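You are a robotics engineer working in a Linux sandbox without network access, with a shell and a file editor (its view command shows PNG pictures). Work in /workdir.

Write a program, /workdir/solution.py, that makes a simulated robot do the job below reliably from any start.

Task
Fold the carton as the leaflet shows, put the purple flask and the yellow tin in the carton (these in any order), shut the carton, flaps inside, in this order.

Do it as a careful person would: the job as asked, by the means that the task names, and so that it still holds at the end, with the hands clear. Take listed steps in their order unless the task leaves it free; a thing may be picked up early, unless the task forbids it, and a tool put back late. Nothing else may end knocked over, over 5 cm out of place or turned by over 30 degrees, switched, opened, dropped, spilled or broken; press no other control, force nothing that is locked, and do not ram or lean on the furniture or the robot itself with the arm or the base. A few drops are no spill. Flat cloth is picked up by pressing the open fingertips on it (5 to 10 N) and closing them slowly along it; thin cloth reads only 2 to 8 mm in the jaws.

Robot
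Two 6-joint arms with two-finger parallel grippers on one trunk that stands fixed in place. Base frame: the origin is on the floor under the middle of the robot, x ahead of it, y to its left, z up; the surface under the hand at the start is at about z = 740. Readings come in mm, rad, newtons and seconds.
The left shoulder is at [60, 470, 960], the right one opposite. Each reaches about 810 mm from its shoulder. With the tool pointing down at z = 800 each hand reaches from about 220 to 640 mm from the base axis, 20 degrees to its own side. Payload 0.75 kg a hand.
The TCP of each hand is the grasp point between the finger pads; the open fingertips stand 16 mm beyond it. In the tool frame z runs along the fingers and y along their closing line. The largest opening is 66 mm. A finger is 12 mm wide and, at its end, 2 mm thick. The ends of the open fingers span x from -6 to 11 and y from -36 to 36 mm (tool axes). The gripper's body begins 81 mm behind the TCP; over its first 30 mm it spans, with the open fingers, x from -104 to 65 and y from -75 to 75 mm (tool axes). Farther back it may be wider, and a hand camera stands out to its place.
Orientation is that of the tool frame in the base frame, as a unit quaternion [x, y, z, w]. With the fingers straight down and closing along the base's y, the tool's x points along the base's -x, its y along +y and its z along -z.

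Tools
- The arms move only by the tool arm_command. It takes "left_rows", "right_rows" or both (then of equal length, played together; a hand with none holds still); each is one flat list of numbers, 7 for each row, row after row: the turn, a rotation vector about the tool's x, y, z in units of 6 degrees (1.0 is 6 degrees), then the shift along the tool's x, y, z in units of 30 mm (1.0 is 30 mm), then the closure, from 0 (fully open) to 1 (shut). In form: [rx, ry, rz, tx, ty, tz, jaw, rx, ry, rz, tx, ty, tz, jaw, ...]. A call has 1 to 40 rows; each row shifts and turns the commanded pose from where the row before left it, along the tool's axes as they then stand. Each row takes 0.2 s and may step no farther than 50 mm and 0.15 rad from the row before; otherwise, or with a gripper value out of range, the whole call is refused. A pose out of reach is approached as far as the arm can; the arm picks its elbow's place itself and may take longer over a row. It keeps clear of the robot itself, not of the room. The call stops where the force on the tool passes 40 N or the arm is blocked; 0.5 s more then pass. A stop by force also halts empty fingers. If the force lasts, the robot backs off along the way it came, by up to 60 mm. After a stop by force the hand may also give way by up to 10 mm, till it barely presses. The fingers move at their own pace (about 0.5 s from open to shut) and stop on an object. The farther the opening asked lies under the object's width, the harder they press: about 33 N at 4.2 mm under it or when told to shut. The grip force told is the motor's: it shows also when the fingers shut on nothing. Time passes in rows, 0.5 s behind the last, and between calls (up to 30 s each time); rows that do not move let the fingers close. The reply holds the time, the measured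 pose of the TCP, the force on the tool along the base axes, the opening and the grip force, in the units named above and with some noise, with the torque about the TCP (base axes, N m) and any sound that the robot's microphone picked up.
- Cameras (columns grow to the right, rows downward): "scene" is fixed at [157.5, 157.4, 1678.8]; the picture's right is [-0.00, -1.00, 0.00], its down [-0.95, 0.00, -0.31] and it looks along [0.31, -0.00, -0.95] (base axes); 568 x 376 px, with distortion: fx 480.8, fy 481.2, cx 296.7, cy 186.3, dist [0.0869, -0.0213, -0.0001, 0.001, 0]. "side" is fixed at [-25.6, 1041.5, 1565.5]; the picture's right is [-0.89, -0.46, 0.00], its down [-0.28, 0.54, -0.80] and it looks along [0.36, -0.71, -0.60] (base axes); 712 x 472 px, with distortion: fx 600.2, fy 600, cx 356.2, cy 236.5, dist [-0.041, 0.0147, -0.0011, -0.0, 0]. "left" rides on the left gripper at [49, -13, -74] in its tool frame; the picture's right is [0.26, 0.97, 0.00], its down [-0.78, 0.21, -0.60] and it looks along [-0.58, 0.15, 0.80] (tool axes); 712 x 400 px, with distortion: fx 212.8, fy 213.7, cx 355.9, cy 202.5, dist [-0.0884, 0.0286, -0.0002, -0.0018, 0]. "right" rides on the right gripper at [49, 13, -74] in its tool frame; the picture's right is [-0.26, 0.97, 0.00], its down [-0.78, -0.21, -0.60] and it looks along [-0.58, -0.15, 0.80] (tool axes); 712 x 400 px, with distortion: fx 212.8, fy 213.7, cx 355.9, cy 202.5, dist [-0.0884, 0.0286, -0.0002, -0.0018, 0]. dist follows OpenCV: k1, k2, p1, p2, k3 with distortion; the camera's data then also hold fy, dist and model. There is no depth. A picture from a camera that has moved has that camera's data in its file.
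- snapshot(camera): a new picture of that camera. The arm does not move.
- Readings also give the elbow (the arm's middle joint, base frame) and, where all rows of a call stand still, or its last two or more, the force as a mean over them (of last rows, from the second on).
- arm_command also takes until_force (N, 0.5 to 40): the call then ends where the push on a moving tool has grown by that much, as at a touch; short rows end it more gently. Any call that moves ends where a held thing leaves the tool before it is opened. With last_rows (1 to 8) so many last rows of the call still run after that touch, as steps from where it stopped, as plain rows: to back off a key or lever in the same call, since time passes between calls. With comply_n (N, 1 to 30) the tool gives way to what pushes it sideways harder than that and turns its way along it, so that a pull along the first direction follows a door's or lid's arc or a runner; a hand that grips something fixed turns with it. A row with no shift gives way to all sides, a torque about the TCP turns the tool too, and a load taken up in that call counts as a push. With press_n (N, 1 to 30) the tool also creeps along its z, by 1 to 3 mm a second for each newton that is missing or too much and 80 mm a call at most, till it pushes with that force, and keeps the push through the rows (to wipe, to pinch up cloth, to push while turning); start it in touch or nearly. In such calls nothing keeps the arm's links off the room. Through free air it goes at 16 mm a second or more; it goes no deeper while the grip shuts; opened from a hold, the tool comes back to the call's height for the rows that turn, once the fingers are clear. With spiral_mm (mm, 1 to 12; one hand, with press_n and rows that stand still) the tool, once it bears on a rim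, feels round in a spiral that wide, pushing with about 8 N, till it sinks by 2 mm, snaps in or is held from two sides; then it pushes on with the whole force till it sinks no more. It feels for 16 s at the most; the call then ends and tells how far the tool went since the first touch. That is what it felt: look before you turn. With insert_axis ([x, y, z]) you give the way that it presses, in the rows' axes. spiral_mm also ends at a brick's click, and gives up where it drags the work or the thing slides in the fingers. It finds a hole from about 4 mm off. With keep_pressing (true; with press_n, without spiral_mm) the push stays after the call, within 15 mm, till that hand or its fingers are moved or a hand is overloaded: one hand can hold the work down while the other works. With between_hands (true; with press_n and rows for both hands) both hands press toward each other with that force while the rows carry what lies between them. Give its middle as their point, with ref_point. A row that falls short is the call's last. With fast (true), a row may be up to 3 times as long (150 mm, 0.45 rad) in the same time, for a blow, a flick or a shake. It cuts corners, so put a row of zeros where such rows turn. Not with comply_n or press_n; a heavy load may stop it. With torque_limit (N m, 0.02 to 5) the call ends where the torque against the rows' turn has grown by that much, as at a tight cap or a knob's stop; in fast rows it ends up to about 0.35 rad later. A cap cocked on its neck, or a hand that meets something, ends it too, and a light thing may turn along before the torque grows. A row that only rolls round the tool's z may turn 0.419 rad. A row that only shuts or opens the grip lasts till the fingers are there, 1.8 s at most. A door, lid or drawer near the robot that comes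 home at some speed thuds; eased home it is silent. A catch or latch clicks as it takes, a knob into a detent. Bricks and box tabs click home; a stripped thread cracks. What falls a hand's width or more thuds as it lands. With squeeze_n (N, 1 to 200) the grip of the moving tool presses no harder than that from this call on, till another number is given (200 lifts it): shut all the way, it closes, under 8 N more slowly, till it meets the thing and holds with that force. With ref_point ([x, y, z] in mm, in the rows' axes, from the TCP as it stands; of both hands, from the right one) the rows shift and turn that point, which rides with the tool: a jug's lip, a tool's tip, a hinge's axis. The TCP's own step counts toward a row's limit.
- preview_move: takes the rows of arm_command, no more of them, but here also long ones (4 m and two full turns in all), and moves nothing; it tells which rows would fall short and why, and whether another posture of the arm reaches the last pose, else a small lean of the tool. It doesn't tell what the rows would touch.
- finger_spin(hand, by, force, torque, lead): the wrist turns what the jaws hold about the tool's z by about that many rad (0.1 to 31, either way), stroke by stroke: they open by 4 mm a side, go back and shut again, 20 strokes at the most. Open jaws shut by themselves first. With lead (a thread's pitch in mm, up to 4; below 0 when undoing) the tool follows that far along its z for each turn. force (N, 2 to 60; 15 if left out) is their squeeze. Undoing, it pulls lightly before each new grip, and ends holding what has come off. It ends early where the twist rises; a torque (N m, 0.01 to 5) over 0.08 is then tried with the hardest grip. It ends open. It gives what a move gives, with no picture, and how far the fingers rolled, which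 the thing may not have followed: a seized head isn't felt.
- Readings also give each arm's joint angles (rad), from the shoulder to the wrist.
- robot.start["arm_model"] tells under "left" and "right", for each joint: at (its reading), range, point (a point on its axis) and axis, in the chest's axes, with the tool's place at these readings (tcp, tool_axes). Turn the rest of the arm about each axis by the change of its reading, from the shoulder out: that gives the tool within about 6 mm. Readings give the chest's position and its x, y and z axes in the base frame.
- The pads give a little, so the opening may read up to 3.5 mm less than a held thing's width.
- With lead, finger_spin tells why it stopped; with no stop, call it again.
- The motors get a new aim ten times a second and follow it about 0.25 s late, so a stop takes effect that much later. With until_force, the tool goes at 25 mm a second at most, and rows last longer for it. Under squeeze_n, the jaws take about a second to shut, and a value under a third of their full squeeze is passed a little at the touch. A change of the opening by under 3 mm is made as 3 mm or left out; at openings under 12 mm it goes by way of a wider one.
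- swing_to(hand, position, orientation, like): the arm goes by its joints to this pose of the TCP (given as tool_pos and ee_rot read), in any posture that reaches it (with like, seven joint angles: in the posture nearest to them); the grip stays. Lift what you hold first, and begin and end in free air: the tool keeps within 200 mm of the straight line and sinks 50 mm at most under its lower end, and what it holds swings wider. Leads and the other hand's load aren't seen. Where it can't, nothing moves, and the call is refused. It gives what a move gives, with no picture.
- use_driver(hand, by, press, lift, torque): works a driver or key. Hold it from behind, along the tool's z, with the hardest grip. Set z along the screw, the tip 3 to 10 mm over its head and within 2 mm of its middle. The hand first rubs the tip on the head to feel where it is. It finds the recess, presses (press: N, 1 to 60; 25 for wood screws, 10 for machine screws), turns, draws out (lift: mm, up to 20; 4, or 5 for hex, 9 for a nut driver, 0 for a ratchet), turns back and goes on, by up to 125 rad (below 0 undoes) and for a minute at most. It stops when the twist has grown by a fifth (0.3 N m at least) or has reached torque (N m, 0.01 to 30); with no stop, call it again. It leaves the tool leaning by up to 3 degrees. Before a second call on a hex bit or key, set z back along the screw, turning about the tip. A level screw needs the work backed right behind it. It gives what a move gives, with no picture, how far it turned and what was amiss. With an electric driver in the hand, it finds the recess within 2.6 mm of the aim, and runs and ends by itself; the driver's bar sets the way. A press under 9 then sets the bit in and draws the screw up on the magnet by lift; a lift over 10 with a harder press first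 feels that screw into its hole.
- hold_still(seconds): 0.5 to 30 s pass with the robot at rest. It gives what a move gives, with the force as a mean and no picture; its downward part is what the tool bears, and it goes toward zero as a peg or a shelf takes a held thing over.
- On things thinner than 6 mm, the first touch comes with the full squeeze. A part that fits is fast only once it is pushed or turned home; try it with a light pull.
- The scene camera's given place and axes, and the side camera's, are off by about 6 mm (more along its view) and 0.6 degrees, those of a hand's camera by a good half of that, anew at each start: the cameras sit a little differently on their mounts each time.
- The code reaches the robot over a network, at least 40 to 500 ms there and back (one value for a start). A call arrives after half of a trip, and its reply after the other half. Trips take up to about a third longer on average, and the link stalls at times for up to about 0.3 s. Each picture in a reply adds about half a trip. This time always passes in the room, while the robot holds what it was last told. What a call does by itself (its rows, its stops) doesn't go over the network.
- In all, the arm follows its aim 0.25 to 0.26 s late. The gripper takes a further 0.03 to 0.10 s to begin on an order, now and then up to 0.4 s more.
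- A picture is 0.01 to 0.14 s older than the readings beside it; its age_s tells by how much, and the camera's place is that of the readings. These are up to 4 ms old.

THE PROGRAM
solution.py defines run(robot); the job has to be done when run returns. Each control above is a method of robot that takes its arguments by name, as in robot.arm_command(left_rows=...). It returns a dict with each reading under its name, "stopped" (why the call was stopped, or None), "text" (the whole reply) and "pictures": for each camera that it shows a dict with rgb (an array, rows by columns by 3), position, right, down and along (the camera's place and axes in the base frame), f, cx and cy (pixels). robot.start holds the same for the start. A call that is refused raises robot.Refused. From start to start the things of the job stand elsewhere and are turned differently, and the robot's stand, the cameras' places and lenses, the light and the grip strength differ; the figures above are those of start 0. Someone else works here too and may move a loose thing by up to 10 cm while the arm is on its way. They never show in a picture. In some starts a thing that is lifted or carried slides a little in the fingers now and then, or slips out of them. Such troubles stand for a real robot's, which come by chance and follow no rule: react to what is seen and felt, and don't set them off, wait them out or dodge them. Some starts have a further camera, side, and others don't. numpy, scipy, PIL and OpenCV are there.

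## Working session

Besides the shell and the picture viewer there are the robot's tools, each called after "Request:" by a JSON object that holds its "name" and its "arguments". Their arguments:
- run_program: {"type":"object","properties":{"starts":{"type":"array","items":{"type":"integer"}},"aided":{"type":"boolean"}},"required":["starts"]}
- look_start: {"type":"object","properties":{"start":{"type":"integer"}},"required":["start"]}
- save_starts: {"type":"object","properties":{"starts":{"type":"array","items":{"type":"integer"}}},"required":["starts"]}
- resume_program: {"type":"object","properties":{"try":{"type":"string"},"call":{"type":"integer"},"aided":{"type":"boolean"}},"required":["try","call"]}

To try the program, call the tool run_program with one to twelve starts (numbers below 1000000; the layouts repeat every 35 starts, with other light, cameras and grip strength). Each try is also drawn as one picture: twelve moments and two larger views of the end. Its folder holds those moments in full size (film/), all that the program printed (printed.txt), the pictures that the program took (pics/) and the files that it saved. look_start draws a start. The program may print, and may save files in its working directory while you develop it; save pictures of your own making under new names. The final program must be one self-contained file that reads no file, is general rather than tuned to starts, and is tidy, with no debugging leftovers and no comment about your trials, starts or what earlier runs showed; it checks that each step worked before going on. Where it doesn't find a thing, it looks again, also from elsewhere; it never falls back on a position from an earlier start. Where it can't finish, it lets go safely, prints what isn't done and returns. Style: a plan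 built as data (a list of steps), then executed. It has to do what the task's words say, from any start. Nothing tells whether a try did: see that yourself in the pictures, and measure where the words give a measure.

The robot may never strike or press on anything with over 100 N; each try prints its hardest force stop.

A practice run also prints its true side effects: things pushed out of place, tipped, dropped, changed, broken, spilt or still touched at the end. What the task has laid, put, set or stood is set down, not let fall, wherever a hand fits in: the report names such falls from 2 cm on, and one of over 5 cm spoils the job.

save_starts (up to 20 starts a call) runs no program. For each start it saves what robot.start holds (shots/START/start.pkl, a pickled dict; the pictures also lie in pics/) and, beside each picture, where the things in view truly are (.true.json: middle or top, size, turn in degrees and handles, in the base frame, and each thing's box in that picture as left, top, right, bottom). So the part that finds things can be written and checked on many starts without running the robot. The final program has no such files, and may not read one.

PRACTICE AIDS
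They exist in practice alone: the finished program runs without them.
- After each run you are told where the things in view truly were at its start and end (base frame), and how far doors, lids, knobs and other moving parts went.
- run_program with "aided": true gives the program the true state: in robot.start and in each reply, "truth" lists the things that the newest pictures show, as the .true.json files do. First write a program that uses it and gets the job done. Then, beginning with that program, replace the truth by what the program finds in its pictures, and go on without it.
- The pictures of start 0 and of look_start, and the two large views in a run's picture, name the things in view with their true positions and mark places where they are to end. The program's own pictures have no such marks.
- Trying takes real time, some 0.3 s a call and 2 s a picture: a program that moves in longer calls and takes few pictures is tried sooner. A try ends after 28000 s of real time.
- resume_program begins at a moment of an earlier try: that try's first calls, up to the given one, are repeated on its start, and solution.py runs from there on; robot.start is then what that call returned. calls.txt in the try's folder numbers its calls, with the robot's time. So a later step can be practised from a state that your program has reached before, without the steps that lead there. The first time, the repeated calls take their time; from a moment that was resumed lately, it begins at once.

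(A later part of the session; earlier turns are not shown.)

```bash
cd /workdir; ls dev runs | head -80; wc -l dev/*.py; cat dev/b.sh; cat dev/s1.py
```

```text
dev:
arm.py
arm0.py
b.sh
base0.py
cam.py
devkit.py
e1.py
e2.py
e3.py
e4.py
e5.py
e6.py
fing.py
fit0.py
fit1.py
fit2.py
fit3.py
fit4.py
fit5.py
fit6.py
fit7.py
hist.py
kin.py
lay.py
mock.py
model.py
off.py
s1.py
s2.py
sheet.py
steps.py
t1.py

runs:
002_start0
003_start0
004_start19
005_start4
006_start12
006_start19
006_start4
006_start7
007_start12
007_start4
008_start4
009_start4
010_start4
011_start4
012_start4
013_start4
014_start4
015_start4
016_start4
017_start4
018_start4
019_start4
020_start4
021_start4
022_start4
023_start4
024_start4
025_start4
  203 dev/arm.py
  126 dev/arm0.py
   75 dev/base0.py
   30 dev/cam.py
   37 dev/devkit.py
   20 dev/e1.py
   25 dev/e2.py
   26 dev/e3.py
   19 dev/e4.py
   26 dev/e5.py
   24 dev/e6.py
   14 dev/fing.py
  101 dev/fit0.py
   35 dev/fit1.py
   19 dev/fit2.py
   28 dev/fit3.py
   14 dev/fit4.py
   31 dev/fit5.py
   20 dev/fit6.py
   10 dev/fit7.py
    6 dev/hist.py
   56 dev/kin.py
   22 dev/lay.py
   39 dev/mock.py
   40 dev/model.py
   17 dev/off.py
    8 dev/s1.py
   39 dev/s2.py
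   25 dev/sheet.py
  264 dev/steps.py
   24 dev/t1.py
 1423 total
#!/bin/bash
# build an experiment and run it on the mock
cd /workdir/dev; cat kin.py model.py arm.py devkit.py steps.py t1.py $1 > ../solution.py; python3 mock.py ${2:-4} 2>&1 | grep -E "MOCK|mock|Error|Trouble|line " | tail -8
RESUME = (24, 24)
def script(job, rig, s, L, R):
    job.hold(R, (0, -5)); rig.play(); job.look()
    job.fold_ear(1, 1); job.fold_ear(-1, 1); job.park(R); rig.play()
    job.hold(L, (0, 5), gap=54); rig.play(); job.look()
    job.fold_ear(1, -1); job.fold_ear(-1, -1); job.park(L, R); rig.play(); s.snapshot(camera='scene'); keep(job)
    job.curl_front(); job.rise(L); job.hold(L, (0, 15), gap=50); rig.play(); s.snapshot(camera='scene'); keep(job); job.look()
    job.close_front(); job.park(L, R); rig.play(); s.snapshot(camera='scene'); show(job, 'end'); keep(job)
```

```bash
cd /workdir; cat dev/arm.py
```

```text
HANDS = ('left', 'right')
X, Y, Z = np.eye(3)
STIFF = np.array([150, 265, 240, 55, 90, 15.])
SAG = np.array([0, 2.4, 1.5, 5, 2, 0]) / 1000
BAND = np.array([3, 8, 4, 3, 4.6, 3.8]) / 1000
BAND_LOAD = np.array([0, 1.2, 1, 0, 0, 0]) / 1000
FLEX = np.radians([0, -.025, .06, .1, .05, 0])
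GIVE = np.array([1, 1, 1.5, 2, 2, 2]) / 1000
OPENING = 66.0


class Trouble(Exception):
    """A step did not go as it should."""


def sin(deg):
    return np.sin(np.radians(deg))


def cos(deg):
    return np.cos(np.radians(deg))


def rot(axis, deg):
    return turn(axis, math.radians(deg))


def attitude(toward, tilt, camera):
    """The tool leans by tilt from straight down, its fingers toward one way, its camera on another side."""
    z = unit(toward) * sin(tilt) - Z * cos(tilt)
    x = unit(camera - z * np.dot(camera, z))
    return np.column_stack([x, np.cross(z, x), z])


def weight(chain, q):
    """The torques (N m) that the arm's own weight puts on its joints."""
    _, R, J, points = chain.forward(q, True)
    shoulder, elbow, wrist = points[[1, 2, 4]]
    places = np.array([shoulder, shoulder + .74 * (elbow - shoulder), elbow + .35 * (wrist - elbow),
                       elbow + .84 * (wrist - elbow), wrist + R[:, 2] * 47, wrist + R[:, 2] * 95 - R[:, 0] * 12])
    masses = np.array([0, .8, .79, .32, .41, .75])[:, None]
    moment = np.cumsum((masses * places)[::-1], 0)[::-1] - np.cumsum(masses[::-1], 0)[::-1] * points
    return -9.81e-3 * (J[3] * moment[:, 1] - J[4] * moment[:, 0])


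class Arm:
    """Turns wishes for a point of the tool (place, force) into rows, allowing for sag, friction and give."""

    def __init__(self, name, chain):
        self.name, self.chain = name, chain
        self.side = 1 if name == 'left' else -1
        self.offset, self.way, self.wrench, self.load = np.zeros((4, 6))
        self.tip = np.array([2.5, 0, 16])
        self.gap, self.bite = OPENING, 0.0
        self.rows = []

    def pose(self, q=None):
        q = self.q if q is None else q
        return self.chain.forward(q + self.offset + FLEX * weight(self.chain, q))

    def where(self):
        p, R = self.pose()
        return p + R @ (self.tip * [1, self.opening / max(self.gap, 1), 1])

    def wish(self):
        p, R = self.pose(self.aim)
        return p + R @ self.tip

    def solve(self, p, R, q):
        q, miss = self.chain.inverse(p, R, q + self.offset)
        q = q - self.offset
        return q - FLEX * weight(self.chain, q), miss

    def posture(self, p, R):
        way = p - 200 * R[:, 2] - self.chain.point[1]
        waist = -self.side * math.atan2(way[1], way[0])
        found = [self.solve(p, R, np.array([waist, .5, 1.5, a, .9, b])) for a in (-.8, .8) for b in (-1.5, 1.5)]
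        found = [q for q, miss in found if miss < 1 and q[4] > 0]
        if not found:
            raise Trouble(f'the {self.name} hand cannot reach {p.round()}')
        return min(found, key=lambda q: abs(q[3]) + .3 * abs(q[5]))

    def jaw(self):
        return np.clip(1 - (self.gap - self.bite) / OPENING, 0, 1)

    def row(self, q, gap, wrench):
        _, R, J, _ = self.chain.forward(q, True)
        g = weight(self.chain, q)
        load = J.T @ np.r_[wrench[:3] / 1000, wrench[3:] + np.cross(R @ self.tip, wrench[:3]) / 1000]
        self.way = np.clip(self.way + (q - self.aim + GIVE * (load - self.load)) / .0007, -1, 1)
        self.aim, self.gap, self.wrench, self.load = q, gap, wrench, load
        p1, R1 = self.chain.forward(q - SAG * g + (BAND + BAND_LOAD * np.abs(g)) * self.way + self.load / STIFF)
        p0, R0, _ = self.rows[-1] if self.rows else self.sent
        spin = rotvec(R0.T @ R1)
        n = int(max(np.linalg.norm(spin) / .145, np.linalg.norm(p1 - p0) / 48)) + 1
        for s in np.arange(1, n + 1) / n:
            self.rows.append((p0 + (p1 - p0) * s, R0 @ Rot.from_rotvec(spin * s).as_matrix(), self.jaw()))

    def to(self, P=None, R=None, tip=None, gap=None, force=None, twist=0.0, step=20, rows=1):
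        """Queues a straight move of the tool's point tip to P, the force on the work changing evenly."""
        p0, R0 = self.pose(self.aim)
        tip0, gap0, wrench0 = self.tip, self.gap, self.wrench
        gap = gap0 if gap is None else gap
        if tip is None:
            tip = tip0 * [1, (gap + 1e-6) / (gap0 + 1e-6), 1]
        else:
            tip0 = np.array(tip, float) * [1, (gap0 + 1e-6) / (gap + 1e-6), 1]
        P0 = p0 + R0 @ tip0
        P, R = P0 if P is None else P, R0 if R is None else R
        wrench = wrench0 if force is None else np.r_[force, 0, 0, twist]
        spin = rotvec(R0.T @ R)
        n = math.ceil(max(rows, np.linalg.norm(P - P0) / step, np.linalg.norm(spin) / .08,
                          np.linalg.norm(wrench - wrench0) / 4) - 1e-6)
        for s in np.arange(1, n + 1) / n:
            Rk = R0 @ Rot.from_rotvec(spin * s).as_matrix()
            self.tip = tip0 + (tip - tip0) * s
            q, miss = self.solve(P0 + (P - P0) * s - Rk @ self.tip, Rk, self.aim)
            if miss > 1:
                raise Trouble(f'the {self.name} hand cannot reach {P.round()}')
            self.row(q, gap0 + (gap - gap0) * s, wrench0 + (wrench - wrench0) * s)

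    def swing(self, P, R, tip, gap):
        """Queues a move through free air along which the joints turn evenly."""
        self.tip = np.array(tip, float)
        q0, q1 = self.aim, self.posture(P - R @ self.tip, R)
        n = math.ceil(max(1, np.abs((q1 - q0) / [.06, .06, .08, .12, .12, .12]).max()))
        for s in np.arange(1, n + 1) / n:
            self.row(q0 + (q1 - q0) * s, gap, np.zeros(6))

    def wait(self, rows):
        self.rows += [(*(self.rows[-1] if self.rows else self.sent)[:2], self.jaw())] * rows

    def encode(self, rows):
        flat = []
        for p, R, jaw in rows:
            p0, R0, _ = self.sent
            flat += [*np.degrees(rotvec(R0.T @ R)) / 6, *R0.T @ (p - p0) / 30, jaw]
            self.sent = p, R, jaw
        return [float(v) for v in flat]

    def felt(self):
        """The force that the tool's point puts on the work, from how far the joints have given way."""
        _, R, J, _ = self.chain.forward(self.q, True)
        J = (J[:3] + np.cross(J[3:].T, R @ self.tip).T) / 1000
        doubt = np.array([.3, .7, .5, .15, .2, .1])
        return np.linalg.lstsq(J.T / doubt[:, None], (STIFF * (self.aim - self.q) + self.load) / doubt, rcond=None)[0]


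class Rig:
    """Both arms and the link to the robot."""

    def __init__(self, robot, start):
        self.robot = robot
        chest = np.array(start['chest position'])
        self.arms = {h: Arm(h, Chain(start['arm_model'][h], chest)) for h in HANDS}
        self.read(start)

    def read(self, reply):
        for h, arm in self.arms.items():
            arm.q = np.array(reply[h + '_joint angles'])[JOINTS]
            arm.opening = reply[h + '_opening']

    def anchor(self, arm, rise=0.0):
        """Makes the robot's commanded pose a known one, close to where the hand is."""
        p, R = arm.chain.forward(arm.q)
        arm.aim, _ = arm.chain.inverse(p + rise * Z, R, arm.q)
        arm.sent, arm.rows = (*arm.chain.forward(arm.aim), 0), []
        arm.way, arm.wrench, arm.load = np.zeros((3, 6))
        self.read(self.robot.swing_to(hand=arm.name, position=arm.sent[0].tolist(),
                                      orientation=Rot.from_matrix(arm.sent[1]).as_quat().tolist(),
                                      like=np.insert(arm.aim, 2, 0).tolist()))

    def align(self):
        n = max(len(arm.rows) for arm in self.arms.values())
        for arm in self.arms.values():
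            arm.wait(n - len(arm.rows))
        return n

    def play(self, **options):
        """Sends the queued rows. Card that gives way in the jaws stops a call; the rest is then sent again."""
        moving = [arm for arm in self.arms.values() if arm.rows]
        n, first = self.align(), 0
        rows = {arm: arm.rows for arm in moving}
        for arm in self.arms.values():
            arm.rows = []
        for _ in range(n // 40 + 8):
            if first >= n:
                return
            reply = self.robot.arm_command(
                **{arm.name + '_rows': arm.encode(rows[arm][first:first + 40]) for arm in rows}, **options)
            self.read(reply)
            if 'left the tool' in (reply['stopped'] or ''):
                first += max(int(re.search(r'row (\d+)', reply['text'])[1]) - 2, 0)
                for arm in rows:
                    arm.sent = (np.array(reply[arm.name + '_tool_pos']), Rot.from_quat(reply[arm.name + '_ee_rot']).as_matrix(), 0)
            elif reply['stopped'] or 'out of reach' in reply['text']:
                break
            else:
                first += 40
        raise Trouble(f"a move was cut short: {reply['stopped'] or 'out of reach'}")

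    def pause(self, seconds):
        self.read(self.robot.hold_still(seconds=seconds))
```

```bash
cd /workdir; cat dev/steps.py; cat dev/t1.py dev/devkit.py dev/model.py
```

```text
FINGERTIP = 16.0
HALF = THICK / 2


class Crease(namedtuple('Crease', 'point out width stiff curl')):
    """A point of a crease and the panel beyond it; stiff is the push at its edge per 100 degrees, curl a strip between."""

    def axes(self, angle):
        return self.out * cos(angle) + Z * sin(angle), Z * cos(angle) - self.out * sin(angle)

    def outside(self, angle, reach):
        """The point of the panel's outer face that far from the crease."""
        along, across = self.axes(angle)
        return self.point + Z * HALF + self.curl * self.axes(angle / 2)[0] + along * reach - across * HALF


class Frame:
    """A place and heading on the table."""

    def __init__(self, x, y, yaw):
        self.x, self.y, self.yaw = x, y, yaw
        self.origin, self.R = np.array([x, y, TABLE]), rot(Z, yaw + 1e-9)

    def __call__(self, *P):
        return self.origin + self.R @ np.array(P[0] if len(P) == 1 else P, float)

    def local(self, P):
        return (P - self.origin) @ self.R


def fingertip(R, way, gap=OPENING):
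    """The inner edge of the end of that finger which lies toward way, in the tool's frame."""
    return np.array([2.5, np.sign(R[:, 1] @ way) * gap / 2, FINGERTIP])


class Job:
    def __init__(self, rig):
        self.rig = rig
        self.left, self.right = rig.arms['left'], rig.arms['right']
        self.holder = None

    def other(self, arm):
        return self.right if arm is self.left else self.left

    def rise(self, arm, height=110):
        P = arm.wish()
        arm.to(force=[0, 0, 0])
        arm.to(np.r_[P[:2], max(P[2], TABLE + height)], step=15)

    def park(self, *arms):
        """Takes hands up and to their own side of the carton."""
        for arm in arms:
            self.rise(arm)
        for arm in arms:
            P = np.array([self.frame.x - 20, self.frame.y + arm.side * 210, TABLE + 150])
            arm.swing(P, attitude(-arm.side * Y, 10, arm.side * Y - X), [2.5, 0, FINGERTIP], OPENING)
            if arm is self.holder:
                self.holder = None

    def hold(self, arm, spot, press=20, tilt=38, gap=OPENING):
        """Presses both fingertips on the carton, coming from the arm's own side."""
        f = self.frame
        R = f.R @ attitude(-arm.side * Y, tilt, arm.side * Y)
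        arm.swing(f(*spot, 110), R, [8, 0, FINGERTIP], gap)
        arm.to(f(*spot, 15))
        arm.to(f(*spot, THICK), step=4)
        arm.to(force=-press * Z)
        self.holder, self.press = arm, press

    def slide(self, arm, spot, target):
        """Slides the carton to target under the fingertips that hold it."""
        f = self.frame
        R = f.R.T @ arm.pose(arm.aim)[1]
        arm.to(force=-12 * Z)
        way = target(*spot, 0) - f(*spot, 0)
        arm.to(force=-12 * Z + 4 * way / max(np.linalg.norm(way), 5), twist=.35 * np.clip((target.yaw - f.yaw) / 3, -1, 1))
        arm.to(target(*spot, THICK), target.R @ R, step=6, rows=abs(target.yaw - f.yaw) / 2)
        arm.wait(2)
        arm.to(force=-self.press * Z)

    def rolled(self, c, angle, camera, extra=0.0):
        """The hand with its inner fingertip on the card and its outer one at the edge of the lifted panel."""
        pin = c.outside(0, c.width - 63) + Z * THICK
        v = c.outside(angle, c.width) - pin
        R = self.frame.R @ attitude(c.out, math.degrees(math.atan2(v[2], v @ c.out)) + extra, camera)
        gap = np.linalg.norm(v)
        return self.frame(pin), R, fingertip(R, -self.frame.R @ c.out, gap), gap

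    def approach_edge(self, arm, c, camera):
        R = self.rolled(c, 0, camera, -1)[1]
        P = self.frame(c.outside(0, c.width + 5))
        arm.swing(P + 90 * Z, R, fingertip(R, self.frame.R @ c.out), OPENING)
        arm.to(P + 25 * Z)

    def prise(self, arm, c, camera, peak=30, extra=0.0):
        """Lifts a flat panel a little: one finger pins the card, the other squeezes the edge and the hand rolls."""
        f, out = self.frame, self.frame.R @ c.out
        R = self.rolled(c, 0, camera, extra - .8)[1]
        edge = f(c.outside(0, c.width))
        arm.to(edge + 5 * out + 8 * Z, R, fingertip(R, out))
        arm.to(edge + 5 * out, step=4)
        arm.to(force=-4 * Z)
        arm.to(edge, force=-4 * Z - 4 * out, step=2)
        arm.to(force=-20 * Z - 4 * out)
        for roll, arm.bite in ((-.8, 1), (.2, 5), (1.2, 9)):
            arm.to(*self.rolled(c, 0, camera, extra + roll))
            arm.wait(2)
        for angle in range(6, peak + 1, 6):
            arm.to(*self.rolled(c, angle, camera, extra), rows=2)
        arm.wait(12)
        self.rig.play(squeeze_n=11)
        show(self, f'prised {arm.opening:.1f}/{arm.gap:.1f}', arm)
        gripped = arm.opening > arm.gap - arm.bite + 1
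        arm.bite = 0
        arm.to(gap=OPENING, force=-6 * Z, rows=3)
        arm.to(edge + 5 * out + (4 + c.width * sin(peak)) * Z, force=[0, 0, 0], tip=fingertip(R, out))
        arm.to(edge + 6 * out + 8 * Z, R)
        self.rig.play(squeeze_n=200)
        return gripped

    def sweep(self, arm, c, hand, first, last):
        """Carries a raised panel from one angle to another with a fingertip that comes from under its edge."""
        f, rising = self.frame, last > first
        for angle in np.linspace(first, last, int(abs(last - first) / 7) + 2):
            along, across = c.axes(angle)
            depth = np.interp(angle, [45, 80], [min(c.outside(first, c.width)[2], 13), 13])
            P = c.outside(angle, c.width) - depth * (Z + c.out * .17 if angle < 80 else along)
            force = c.stiff * angle / 100 * across - np.interp(angle, [10, 40, 75], [5, 4, 0]) * along
            arm.to(f(P), *hand(angle), force=f.R @ force * rising, step=6)

    def overbend(self, arm, c, hand, first, peak):
        """Bends a raised panel so far past its place, and so long, that it springs back to that place."""
        f = self.frame
        arm.to(f(c.outside(0, c.width + 6) + 8 * Z), *hand(first))
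        arm.to(f(c.outside(0, c.width + 4) + Z), step=3)
        self.sweep(arm, c, hand, first, peak)
        self.rig.play()
        show(self, 'peak', arm, self.holder)
        self.rig.pause(5)
        show(self, 'held', arm)
        self.sweep(arm, c, hand, peak, .55 * peak)
        arm.to(arm.wish() + f.R @ c.out * 6)
        self.rise(arm, 70)
        self.rig.play()
        show(self, 'done', arm)

    def open_hand(self, c, camera):
        def hand(angle):
            R = self.frame.R @ rot(np.cross(camera, Z), np.interp(angle, [15, 70], [0, 15])) @ attitude(-c.out, 6, camera)
            return R, fingertip(R, self.frame.R @ c.out), OPENING
        return hand

    def shut_hand(self, c, camera):
        def hand(angle):
            R = self.frame.R @ attitude(-c.out, np.interp(angle, [30, 100], [30, 40]), camera)
            return R, fingertip(R, -self.frame.R @ c.out, 6), 3
        return hand

    def lift(self, arm, c, camera, peak=30):
        self.approach_edge(arm, c, camera)
        self.rig.play()
        self.look(arm)
        gripped = self.prise(arm, c, camera, peak)
        self.look(arm)
        show(self, f'released {gripped}', arm)

    def fold_side(self, s, arm, station):
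        holder = self.other(arm)
        spot = (-20 * s, 25 * holder.side)
        self.hold(holder, spot)
        if station:
            self.slide(holder, spot, station)
        self.rig.play()
        self.look(holder)
        show(self, 'slid', holder)
        c, camera = Crease(np.array([81.5 * s, 25 * arm.side, 0]), s * X, 38, 4.5, 0), holder.side * Y
        self.lift(arm, c, camera)
        self.overbend(arm, c, self.open_hand(c, camera), 10, 143)

    def curl_front(self):
        arm, c = self.right, Crease(np.array([0, -112, 0]), -Y, 35, 2.8, 7)
        self.lift(arm, c, -X, 48)
        hand = self.shut_hand(c, -X)
        arm.to(self.frame(c.outside(0, c.width + 12) + 45 * Z))
        arm.to(self.frame(c.outside(0, c.width + 12) + 25 * Z), *hand(0))
        self.hold(self.left, (0, -78), tilt=42, gap=30)
        self.rig.play()
        self.look(arm)
        show(self, 'holding', self.left)
        self.overbend(arm, c, hand, 15, 135)

    def close_front(self):
        arm, f = self.right, self.frame
        wall = Crease(np.array([0, -74, 0]), -Y, 38, 4.5, 0)

        def hand(tilt, gap):
            R = f.R @ attitude(Y, tilt, -X)
            return R, fingertip(R, -f.R[:, 1], gap), gap
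        arm.swing(f(0, -130, 70), *hand(40, OPENING))
        arm.to(f(0, -124, 10))
        arm.to(f(0, -120, 1), step=4)
        arm.to(f(0, -107, 1), force=f.R @ [0, 2, 0], step=4)
        self.rig.play()
        show(self, 'under', arm)
        for angle in range(20, 93, 8):
            depth = np.interp(angle, [20, 46], [12, 0])
            P = wall.outside(angle, np.interp(angle, [20, 46], [38, 26])) + depth * np.array([0, sin(44), -cos(44)])
            arm.to(f(P), force=f.R @ wall.axes(angle)[1] * angle / 15, step=5)
        self.rig.play()
        show(self, 'up', arm, self.left)
        inner = Crease(np.array([0, 0, 0]), -Y, 35, 0, 7)
        for angle in range(80, 161, 10):
            _, v, h = inner.outside(angle, 28) - Z * HALF
            P = np.array([0, -74 + h, HALF + 38 - v])
            tilt = np.interp(angle, [80, 170], [42, 0])
            gap = (P[1] + 75.4) / cos(tilt)
            arm.to(f(0, -75.4, P[2] - gap * sin(tilt)), *hand(tilt, gap), force=f.R @ [0, 5, -2], rows=2)
            if angle in (80, 100, 130, 160):
                self.rig.play(squeeze_n=14)
                show(self, f'roll {angle} op{arm.opening:.1f}/{gap:.1f}', arm)
        arm.to(f(0, -75.4, 9), *hand(-3, 20), force=f.R @ [0, 4, -5], rows=4)
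        arm.wait(4)
        self.rig.play()
        show(self, f'deep op{arm.opening:.1f}', arm)
        arm.to(f(0, -77, 9), *hand(-6, 11), force=f.R @ [0, 2, -3], rows=3)
        arm.bite = 10
        arm.wait(6)
        self.rig.play()
        show(self, f'pinch op{arm.opening:.1f}', arm)
        arm.wait(6)
        self.rig.play(squeeze_n=200)
        show(self, f'hard op{arm.opening:.1f}', arm)
        arm.bite = 0
        arm.to(gap=30, force=[0, 0, 0], rows=3)
        arm.to(f(0, -85, 14))
        self.rise(arm, 70)
        self.rig.play()
        show(self, 'done', arm)

    def fold_ear(self, s, t, peak=153):
        arm = self.left if t > 0 else self.right
        R = self.frame.R @ attitude(-t * Y, 18, -t * Y)

        def move(angle, wide=0):
            pivot = np.array([s * np.interp(angle, [90, 130], [86, 82]), t * 71, 22])
            along, across = t * Y * cos(angle) - s * X * sin(angle), -t * Y * sin(angle) - s * X * cos(angle)
            P = pivot + along * (34 - .105 * angle) - across * 7.4 + s * X * (2.5 + wide)
            gap = 26 if angle < 110 else 82.4 - s * P[0]
            return self.frame(P), R, fingertip(R, -s * self.frame.R[:, 0], gap), gap
        P, *hand = move(0, 12)
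        arm.swing(P + 70 * Z, *hand)
        arm.to(P, step=12)
        self.rig.play()
        self.look(arm)
        for angle in np.linspace(0, peak, 16):
            arm.to(*move(angle))
        self.rig.play()
        show(self, 'ear peak %.1f' % arm.opening, arm)
        self.rig.pause(5)
        for angle in (140, 125, 112, 112, 95, 85):
            arm.to(*move(angle))
        self.rise(arm, 80)
        self.rig.play()
        show(self, 'done', arm)
def look(self, arm=None):
    s = self.rig.robot
    if s.truth['carton']['n'] != s.n: s.snapshot(camera='scene')
    t = s.truth['carton']; self.frame = Frame(*t['centre'][:2], t['yaw'])
Job.look = look
Job.dump = lambda self: dict(holder=self.holder and self.holder.name, press=getattr(self, 'press', 20))
def undump(self, d): self.holder = self.rig.arms.get(d['holder']); self.press = d['press']
Job.undump = undump
def run(robot):
    s = Spy(robot); rig = s.rig = Rig(s, pickle.load(open('/workdir/shots/4/start.pkl', 'rb'))); job = Job(rig)
    if type(robot).__name__ == 'Mock':
        robot.rig = rig; slide = job.slide
        def slid(arm, spot, T): slide(arm, spot, T); [t.update(centre=[T.x, T.y, 741], yaw=T.yaw) for t in robot.truth if t['name'] == 'carton']
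        job.slide = slid
    try:
        if RESUME: restore(job, *RESUME)
        else:
            rig.read(robot.start); RES = pickle.load(open('/workdir/tmp/res.pkl', 'rb'))
            for h, a in rig.arms.items(): a.offset = RES[4, h][0][:6]; rig.anchor(a)
            job.look(); job.park(job.left, job.right); rig.play()
        s.snapshot(camera='scene'); job.look()
        script(job, rig, s, job.left, job.right)
    finally:
        pickle.dump(s.log, open('log.pkl', 'wb'))
import pickle, glob
SHORT = {'right side': 'side+', 'left side': 'side-', 'right front ear': 'fear+', 'left front ear': 'fear-', 'right back ear': 'bear+', 'left back ear': 'bear-', 'front wall': 'front', 'wall top': 'top', 'inner wall': 'inner', 'back wall': 'back', 'lid': 'lid', 'right lid wing': 'wing+', 'left lid wing': 'wing-', 'lid flap': 'flap'}
class Spy:
    """counts calls, keeps the truth and a log"""
    def __init__(s, robot):
        s.robot, s.n, s.log, s.truth, s.Refused, s.start, s.rig, s.peak = robot, 0, [], {}, robot.Refused, robot.start, None, 0
        s.note(robot.start)
    def note(s, r):
        for t in r.get('truth') or []: s.truth[SHORT.get(t['name'][7:], t['name'])] = dict(t, n=s.n)
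    def __getattr__(s, name):
        def call(**kw):
            r = getattr(s.robot, name)(**kw); s.n += 1; s.note(r)
            s.log.append(dict(n=s.n, call=name, kw=kw, r=r, q={h: a.q for h, a in s.rig.arms.items()} if s.rig else None, gap={h: a.opening for h, a in s.rig.arms.items()} if s.rig else None))
            if 'left_wrist_force' in r: s.clock = r['clock']; s.peak = max(s.peak, *[np.linalg.norm(r[h + '_wrist_force']) for h in HANDS])
            for l in r.get('text', '').split('\n') if name != 'snapshot' else []:
                if l and not l.startswith(('left_', 'right_', 'chest', 'clock')) and 'joints allow' not in l: print('   !', s.n, l[:160])
            return r
        return call
    def state(s):
        t = s.truth['carton']
        return "C%.0f,%.0f,%.0f y%.0f t%.0f " % (*t['centre'], t['yaw'], t['tilt']) + ' '.join(f"{k}={s.truth[k]['now']:.0f}{'' if s.truth[k]['n'] == s.n else '?'}" for k in SHORT.values() if k in s.truth and abs(s.truth[k]['now']) > 1.5 and (abs(s.truth[k]['now'] - s.truth.get('_' + k, 0)) > 1.5))
    def mark(s):
        for k in SHORT.values():
            if k in s.truth and abs(s.truth[k]['now'] - s.truth.get('_' + k, 0)) > 1.5: s.truth['_' + k] = s.truth[k]['now']
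def fmt(v): return '(' + ' '.join('%.1f' % x for x in v) + ')'
def show(job, tag, *arms):
    s = job.rig.robot; t = s.truth['carton']; o, C = np.r_[t['centre'][:2], 740], rot(Z, t['yaw'])
    print(s.n, tag, *[f"{a.name[0]}{fmt(C.T @ (a.where() - o))} e{fmt(C.T @ (a.where() - a.wish()))} F{fmt(C.T @ a.felt())}" for a in arms], s.state(), 'pk%.0f' % s.peak); s.mark(); s.peak = 0
def keep(job):
    s = job.rig.robot
    pickle.dump(dict(n=s.n, truth=s.truth, arms={h: {k: v for k, v in a.__dict__.items() if k != 'chain'} for h, a in job.rig.arms.items()}, job=job.dump()), open(f'state{s.n}.pkl', 'wb'))
def restore(job, run, n):
    st = pickle.load(open(glob.glob(f'/workdir/runs/{run:03d}_*')[0] + f'/state{n}.pkl', 'rb')); s = job.rig.robot
    s.n, s.truth = st['n'], st['truth']
    for h, a in job.rig.arms.items(): a.__dict__.update(st['arms'][h]); a.sent = st['arms'][h].get('sent') or (*a.command, 0)
    job.undump(st['job'])
    if type(s.robot).__name__ == 'Mock': s.robot.load(job.rig)
THICK = 2.8
TABLE = 740.0

def mirrored(half):
    return half + [(-x, y) for x, y in reversed(half)]

def blank():
    """name: (parent, a point of the crease, the way the panel extends from it, outline)"""
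    panels = {
        'base': (None, (0, 0), (0, 1), mirrored([(81.5, -74), (81.5, 74)])),
        'front': ('base', (0, -74), (0, -1), mirrored([(81.5, -112), (81.5, -74)])),
        'top': ('front', (0, -112), (0, -1), mirrored([(79, -119), (79, -112)])),
        'inner': ('top', (0, -119), (0, -1), mirrored([(28, -154), (29, -157.5), (61, -157.5), (62, -154), (76, -154), (78.5, -119)])),
        'back': ('base', (0, 74), (0, 1), mirrored([(81.5, 74), (81.5, 112)])),
        'lid': ('back', (0, 112), (0, 1), mirrored([(77, 112), (77, 250)])),
        'flap': ('lid', (0, 250), (0, 1), mirrored([(73, 250), (61, 280)])),
    }
    for s, tag in ((1, '+'), (-1, '-')):
        def side(points):
            return [(s * x, y) for x, y in points][::s]
        panels['side' + tag] = ('base', (s * 81.5, 0), (s, 0), side([(81.5, -71), (119.5, -71), (119.5, 71), (81.5, 71)]))
        panels['fear' + tag] = ('side' + tag, (0, -71), (0, -1), side([(84.5, -118.5), (107.5, -118.5), (118, -99), (118, -71), (84.5, -71)]))
        panels['bear' + tag] = ('side' + tag, (0, 71), (0, 1), side([(84.5, 71), (118, 71), (118, 98), (107.5, 117), (84.5, 117)]))
        panels['wing' + tag] = ('lid', (s * 77, 0), (s, 0), side([(77, 119), (85, 122.5), (92, 129), (99, 139), (106.5, 153), (106.5, 231), (77, 244)]))
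    return panels

PANELS = blank()

def panel_frames(angles):
    """Each panel's (R, t), which takes points of the flat blank to the carton's frame."""
    frames = {}
    for name, (parent, point, way, _) in PANELS.items():
        if parent is None:
            frames[name] = (np.eye(3), np.zeros(3))
            continue
        R, t = frames[parent]
        T = turn([way[1], -way[0], 0], math.radians(angles.get(name, 0.0)))
        pivot = np.array([*point, THICK / 2])
        frames[name] = (R @ T, t + R @ (pivot - T @ pivot))
    return frames
```

Request:
{"name": "resume_program", "arguments": {"try": "024_start4", "call": 24, "aided": true}}

```text
start 4: the program crashed; ended at 245 s after 34 calls; force stops 1, the hardest at 43 N; side effects: kit box is still touched; kit box inner is still touched; picture: runs/026_start4/film.png
truly, at the start (base frame, mm): carton middle [344.0, -38.0, 741.0], turned 6.0 degrees; purple flask middle [524.0, 21.0, 753.0], turned 123.0 degrees; carton inside top [344.0, -36.0, 743.0], turned 6.0 degrees; yellow tin middle [525.0, -186.0, 753.0], turned -146.0 degrees; carton lid middle [324.0, 142.0, 741.0], turned to 0.0 degrees (shut 90.0, open 0.0); carton back wall middle [334.0, 55.0, 741.0], turned to -0.0 degrees (shut 90.0, open 0.0); carton right lid wing middle [414.0, 155.0, 741.0], turned to 0.0 degrees (shut 90.0, open 0.0); carton left lid wing middle [233.0, 135.0, 741.0], turned to 0.0 degrees (shut 90.0, open 0.0); carton right back ear middle [434.0, 65.0, 741.0], turned to 0.0 degrees (shut 90.0, open 0.0); carton lid flap middle [314.0, 225.0, 741.0], turned to 0.0 degrees (shut 90.0, open 0.0); carton inner wall middle [360.0, -175.0, 741.0], turned to 0.0 degrees (shut 90.0, open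 0.0); carton left back ear middle [234.0, 43.0, 741.0], turned to 0.0 degrees (shut 90.0, open 0.0); carton wall top middle [357.0, -153.0, 741.0], turned to 0.0 degrees (shut 90.0, open 0.0); carton front wall middle [355.0, -130.0, 741.0], turned to -0.0 degrees (shut 90.0, open 0.0); carton left front ear middle [255.0, -143.0, 741.0], turned to 0.0 degrees (shut 90.0, open 0.0); battery cell middle [350.0, -372.0, 752.0], turned -90.0 degrees
truly, at the end (base frame, mm): carton middle [351.0, -51.0, 741.0], turned 4.0 degrees; purple flask middle [524.0, 21.0, 753.0], turned 123.0 degrees; carton inside top [351.0, -50.0, 743.0], turned 4.0 degrees; yellow tin middle [525.0, -186.0, 753.0], turned -146.0 degrees; carton inner wall middle [359.0, -169.0, 766.0], turned to 3.1 degrees (shut 90.0, open 0.0); carton wall top middle [359.0, -164.0, 745.0], turned to 75.2 degrees (shut 90.0, open 0.0); carton back wall middle [345.0, 42.0, 742.0], turned to 0.1 degrees (shut 90.0, open 0.0); carton front wall middle [357.0, -144.0, 741.0], turned to -0.3 degrees (shut 90.0, open 0.0); carton right back ear middle [408.0, 25.0, 762.0], turned to 84.4 degrees (shut 90.0, open 0.0); carton right side middle [434.0, -46.0, 761.0], turned to 85.2 degrees (shut 90.0, open 0.0); carton left front ear middle [296.0, -126.0, 763.0], turned to 89.5 degrees (shut 90.0, open 0.0); carton left side middle [268.0, -57.0, 761.0], turned to 83.6 degrees (shut 90.0, open 0.0); carton right front ear middle [416.0, -120.0, 762.0], turned to 85.6 degrees (shut 90.0, open 0.0); carton left back ear middle [281.0, 27.0, 762.0], turned to 56.8 degrees (shut 90.0, open 0.0); carton lid middle [340.0, 130.0, 742.0], turned to -0.1 degrees (shut 90.0, open 0.0); carton right lid wing middle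 [430.0, 138.0, 742.0], turned to 0.0 degrees (shut 90.0, open 0.0)
truly, parts that move: carton lid turns from 90 (shut) to 0 (open) degrees: 0 at the start, -0.3 to 0 on the way, -0.1 at the end; carton back wall turns from 90 (shut) to 0 (open) degrees: -0 at the start, -0.6 to 0.3 on the way, 0.1 at the end; carton right lid wing turns from 90 (shut) to 0 (open) degrees: 0 at the start, 0 to 0 on the way, 0 at the end; carton left lid wing turns from 90 (shut) to 0 (open) degrees: 0 at the start, 0 to 0 on the way, -0 at the end; carton right back ear turns from 90 (shut) to 0 (open) degrees: 0 at the start, -36.9 to 145.4 on the way, 84.4 at the end; carton lid flap turns from 90 (shut) to 0 (open) degrees: 0 at the start, 0 to 0 on the way, 0 at the end; carton inner wall turns from 90 (shut) to 0 (open) degrees: 0 at the start, -1.2 to 14.8 on the way, 3.1 at the end; carton left back ear turns from 90 (shut) to 0 (open) degrees: 0 at the start, -24 to 99.2 on the way, 56.8 at the end
.8) C351,-56,741 y2 t0 bear+=84 pk24
32 ear peak 13.1 l(-67.4 74.3 13.2) e(1.2 12.7 -8.8) F(-0.2 -8.6 1.0) C351,-58,741 y3 t0 side-=92 bear-=99 pk30
34 done l(-62.0 86.8 78.7) e(0.5 2.2 -1.3) F(-0.6 -0.2 1.3) C351,-59,741 y3 t0 side-=82 bear-=57 pk29
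39 ear peak 10.6 r(71.6 -62.9 21.4) e(1.9 -3.5 -0.6) F(0.4 2.7 -0.3) C350,-56,741 y3 t0 side+=91 fear+=155 pk25
41 done r(66.1 -82.9 80.7) e(1.0 -1.3 0.7) F(-0.5 0.7 -0.1) C349,-56,741 y3 t0 side+=85 fear+=86 pk21
43 ear peak 12.3 r(-71.3 -59.6 20.5) e(-1.5 -1.2 -1.5) F(1.6 2.3 -1.2) C349,-56,741 y3 t0 side-=90 fear-=153 pk22
45 done r(-62.7 -82.0 81.8) e(1.6 -0.5 1.8) F(0.4 3.2 -3.4) C349,-55,741 y3 t0 side-=84 fear-=90 pk21
50 prised 55.9/58.2 r(0.1 -94.6 2.4) e(0.2 -1.6 -0.4) F(0.4 4.5 -20.4) C350,-53,742 y3 t0 top=31 inner=15 pk32
51 released True r(0.7 -157.6 9.6) e(1.7 1.3 1.6) F(0.3 0.7 -4.2) C351,-56,742 y3 t0 top=12 pk14
52 holding l(-1.8 -76.6 2.9) e(-1.8 1.4 0.1) F(0.7 -1.3 -20.4) C351,-56,742 y3 t0  pk28
53 peak r(0.9 -103.7 23.6) e(1.1 -1.6 -0.8) F(-1.0 3.2 -1.6) l(-0.6 -76.3 3.0) e(-0.5 3.7 0.2) F(2.4 -7.5 -23.9) C351,-54,742 y3 t0 front=2 top=107 inner=10 pk26
54 held r(0.8 -102.5 23.2) e(0.9 -0.4 -1.2) F(-2.1 0.7 0.5) C351,-54,742 y3 t0 top=111 pk24
55 done r(1.4 -135.6 69.2) e(1.5 -1.4 -0.8) F(-0.3 1.5 -0.7) C351,-54,742 y3 t0 top=63 pk23
   ! 58 stops so far: 1, the hardest at 43 N
   ! 58 stopped in row 6 (right hand): the force on the tool passed its limit at 43 N (the readings are from after the stop); the commanded pose is now the measured one
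Traceback (most recent call last):
  File "solution.py", line 622, in run
    script(job, rig, s, job.left, job.right)
    ~~~~~~^^^^^^^^^^^^^^^^^^^^^^^^^^^^^^^^^^
  File "solution.py", line 632, in script
    job.close_front(); job.park(L, R); rig.play(); s.snapshot(camera='scene'); show(job, 'end'); keep(job)
    ~~~~~~~~~~~~~~~^^
  File "solution.py", line 539, in close_front
    self.rig.play()
    ~~~~~~~~~~~~~^^
  File "solution.py", line 296, in play
    raise Trouble(f"a move was cut short: {reply['stopped'] or 'out of reach'}")
<run_path>.Trouble: a move was cut short: stopped in row 6 (right hand): the force on the tool passed its limit at 43 N (the readings are from after the stop); the commanded pose is now the measured one
```

```bash
cd /workdir; cat runs/026_start4/printed.txt | head -8; cat dev/sheet.py dev/hist.py; ls runs/026_start4 runs/026_start4/pics | head -60
```

```text
28 ear peak 12.9 l(71.2 61.6 21.9) e(1.4 3.2 -0.1) F(-0.7 -0.9 0.4) C351,-56,741 y2 t0 bear+=144 pk24
30 done l(65.7 80.8 79.6) e(1.5 0.3 -0.4) F(0.7 -1.9 -1.8) C351,-56,741 y2 t0 bear+=84 pk24
32 ear peak 13.1 l(-67.4 74.3 13.2) e(1.2 12.7 -8.8) F(-0.2 -8.6 1.0) C351,-58,741 y3 t0 side-=92 bear-=99 pk30
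34 done l(-62.0 86.8 78.7) e(0.5 2.2 -1.3) F(-0.6 -0.2 1.3) C351,-59,741 y3 t0 side-=82 bear-=57 pk29
39 ear peak 10.6 r(71.6 -62.9 21.4) e(1.9 -3.5 -0.6) F(0.4 2.7 -0.3) C350,-56,741 y3 t0 side+=91 fear+=155 pk25
41 done r(66.1 -82.9 80.7) e(1.0 -1.3 0.7) F(-0.5 0.7 -0.1) C349,-56,741 y3 t0 side+=85 fear+=86 pk21
43 ear peak 12.3 r(-71.3 -59.6 20.5) e(-1.5 -1.2 -1.5) F(1.6 2.3 -1.2) C349,-56,741 y3 t0 side-=90 fear-=153 pk22
45 done r(-62.7 -82.0 81.8) e(1.6 -0.5 1.8) F(0.4 3.2 -3.4) C349,-55,741 y3 t0 side-=84 fear-=90 pk21
import sys,cv2,numpy as np,glob,os
def sheet(files,out,cols=2,w=712,h=None):
    ims=[]
    for f in files:
        im=cv2.imread(f) if isinstance(f,str) else f
        s=w/im.shape[1]; im=cv2.resize(im,None,fx=s,fy=s,interpolation=cv2.INTER_AREA if s<1 else cv2.INTER_CUBIC)
        if isinstance(f,str): cv2.putText(im,os.path.basename(f)[:-4],(5,20),0,0.6,(0,0,255),2)
        ims.append(im)
    rows=[]
    for i in range(0,len(ims),cols):
        r=ims[i:i+cols]; H=max(x.shape[0] for x in r)
        row=np.zeros((H,w*cols,3),np.uint8)
        for k,x in enumerate(r): row[:x.shape[0],k*w:k*w+x.shape[1]]=x[:,:w]
        rows.append(row)
    cv2.imwrite(out,np.vstack(rows))
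if __name__=='__main__':
    run=glob.glob(f'/workdir/runs/{int(sys.argv[1]):03d}_*')[0]
    pat=sys.argv[2] if len(sys.argv)>2 else '*'
    cols=int(sys.argv[3]) if len(sys.argv)>3 else 2
    w=int(sys.argv[4]) if len(sys.argv)>4 else 712
    lo=int(sys.argv[5]) if len(sys.argv)>5 else 1
    hi=int(sys.argv[6]) if len(sys.argv)>6 else 9999
    fs=[f for f in sorted(glob.glob(f'{run}/pics/*_{pat}.png')) if lo<=int(os.path.basename(f).split('_')[0])<=hi]
    print([os.path.basename(f) for f in fs])
    sheet(fs,'/workdir/tmp/s.png',cols,w)
import pickle,sys,glob
exec(open('/workdir/dev/devkit.py').read().split('class Spy')[0])
L=pickle.load(open(glob.glob(f'/workdir/runs/{int(sys.argv[1]):03d}_*')[0]+'/log.pkl','rb'))
for e in L:
    t={SHORT.get(x['name'][7:],x['name']):x for x in e['r'].get('truth') or []}
    print(e['n'],e['call'][:4],e['r'].get('clock',''),*[f"{k}={t[k]['now']:.1f}" for k in sys.argv[2:] if k in t])
runs/026_start4:
calls.txt
film
film.png
log.pkl
pics
printed.txt
solution.py
state47.pkl
state57.pkl

runs/026_start4/pics:
037_scene.json
037_scene.png
038_scene.json
038_scene.png
070_scene.json
070_scene.png
083_scene.json
083_scene.png
```

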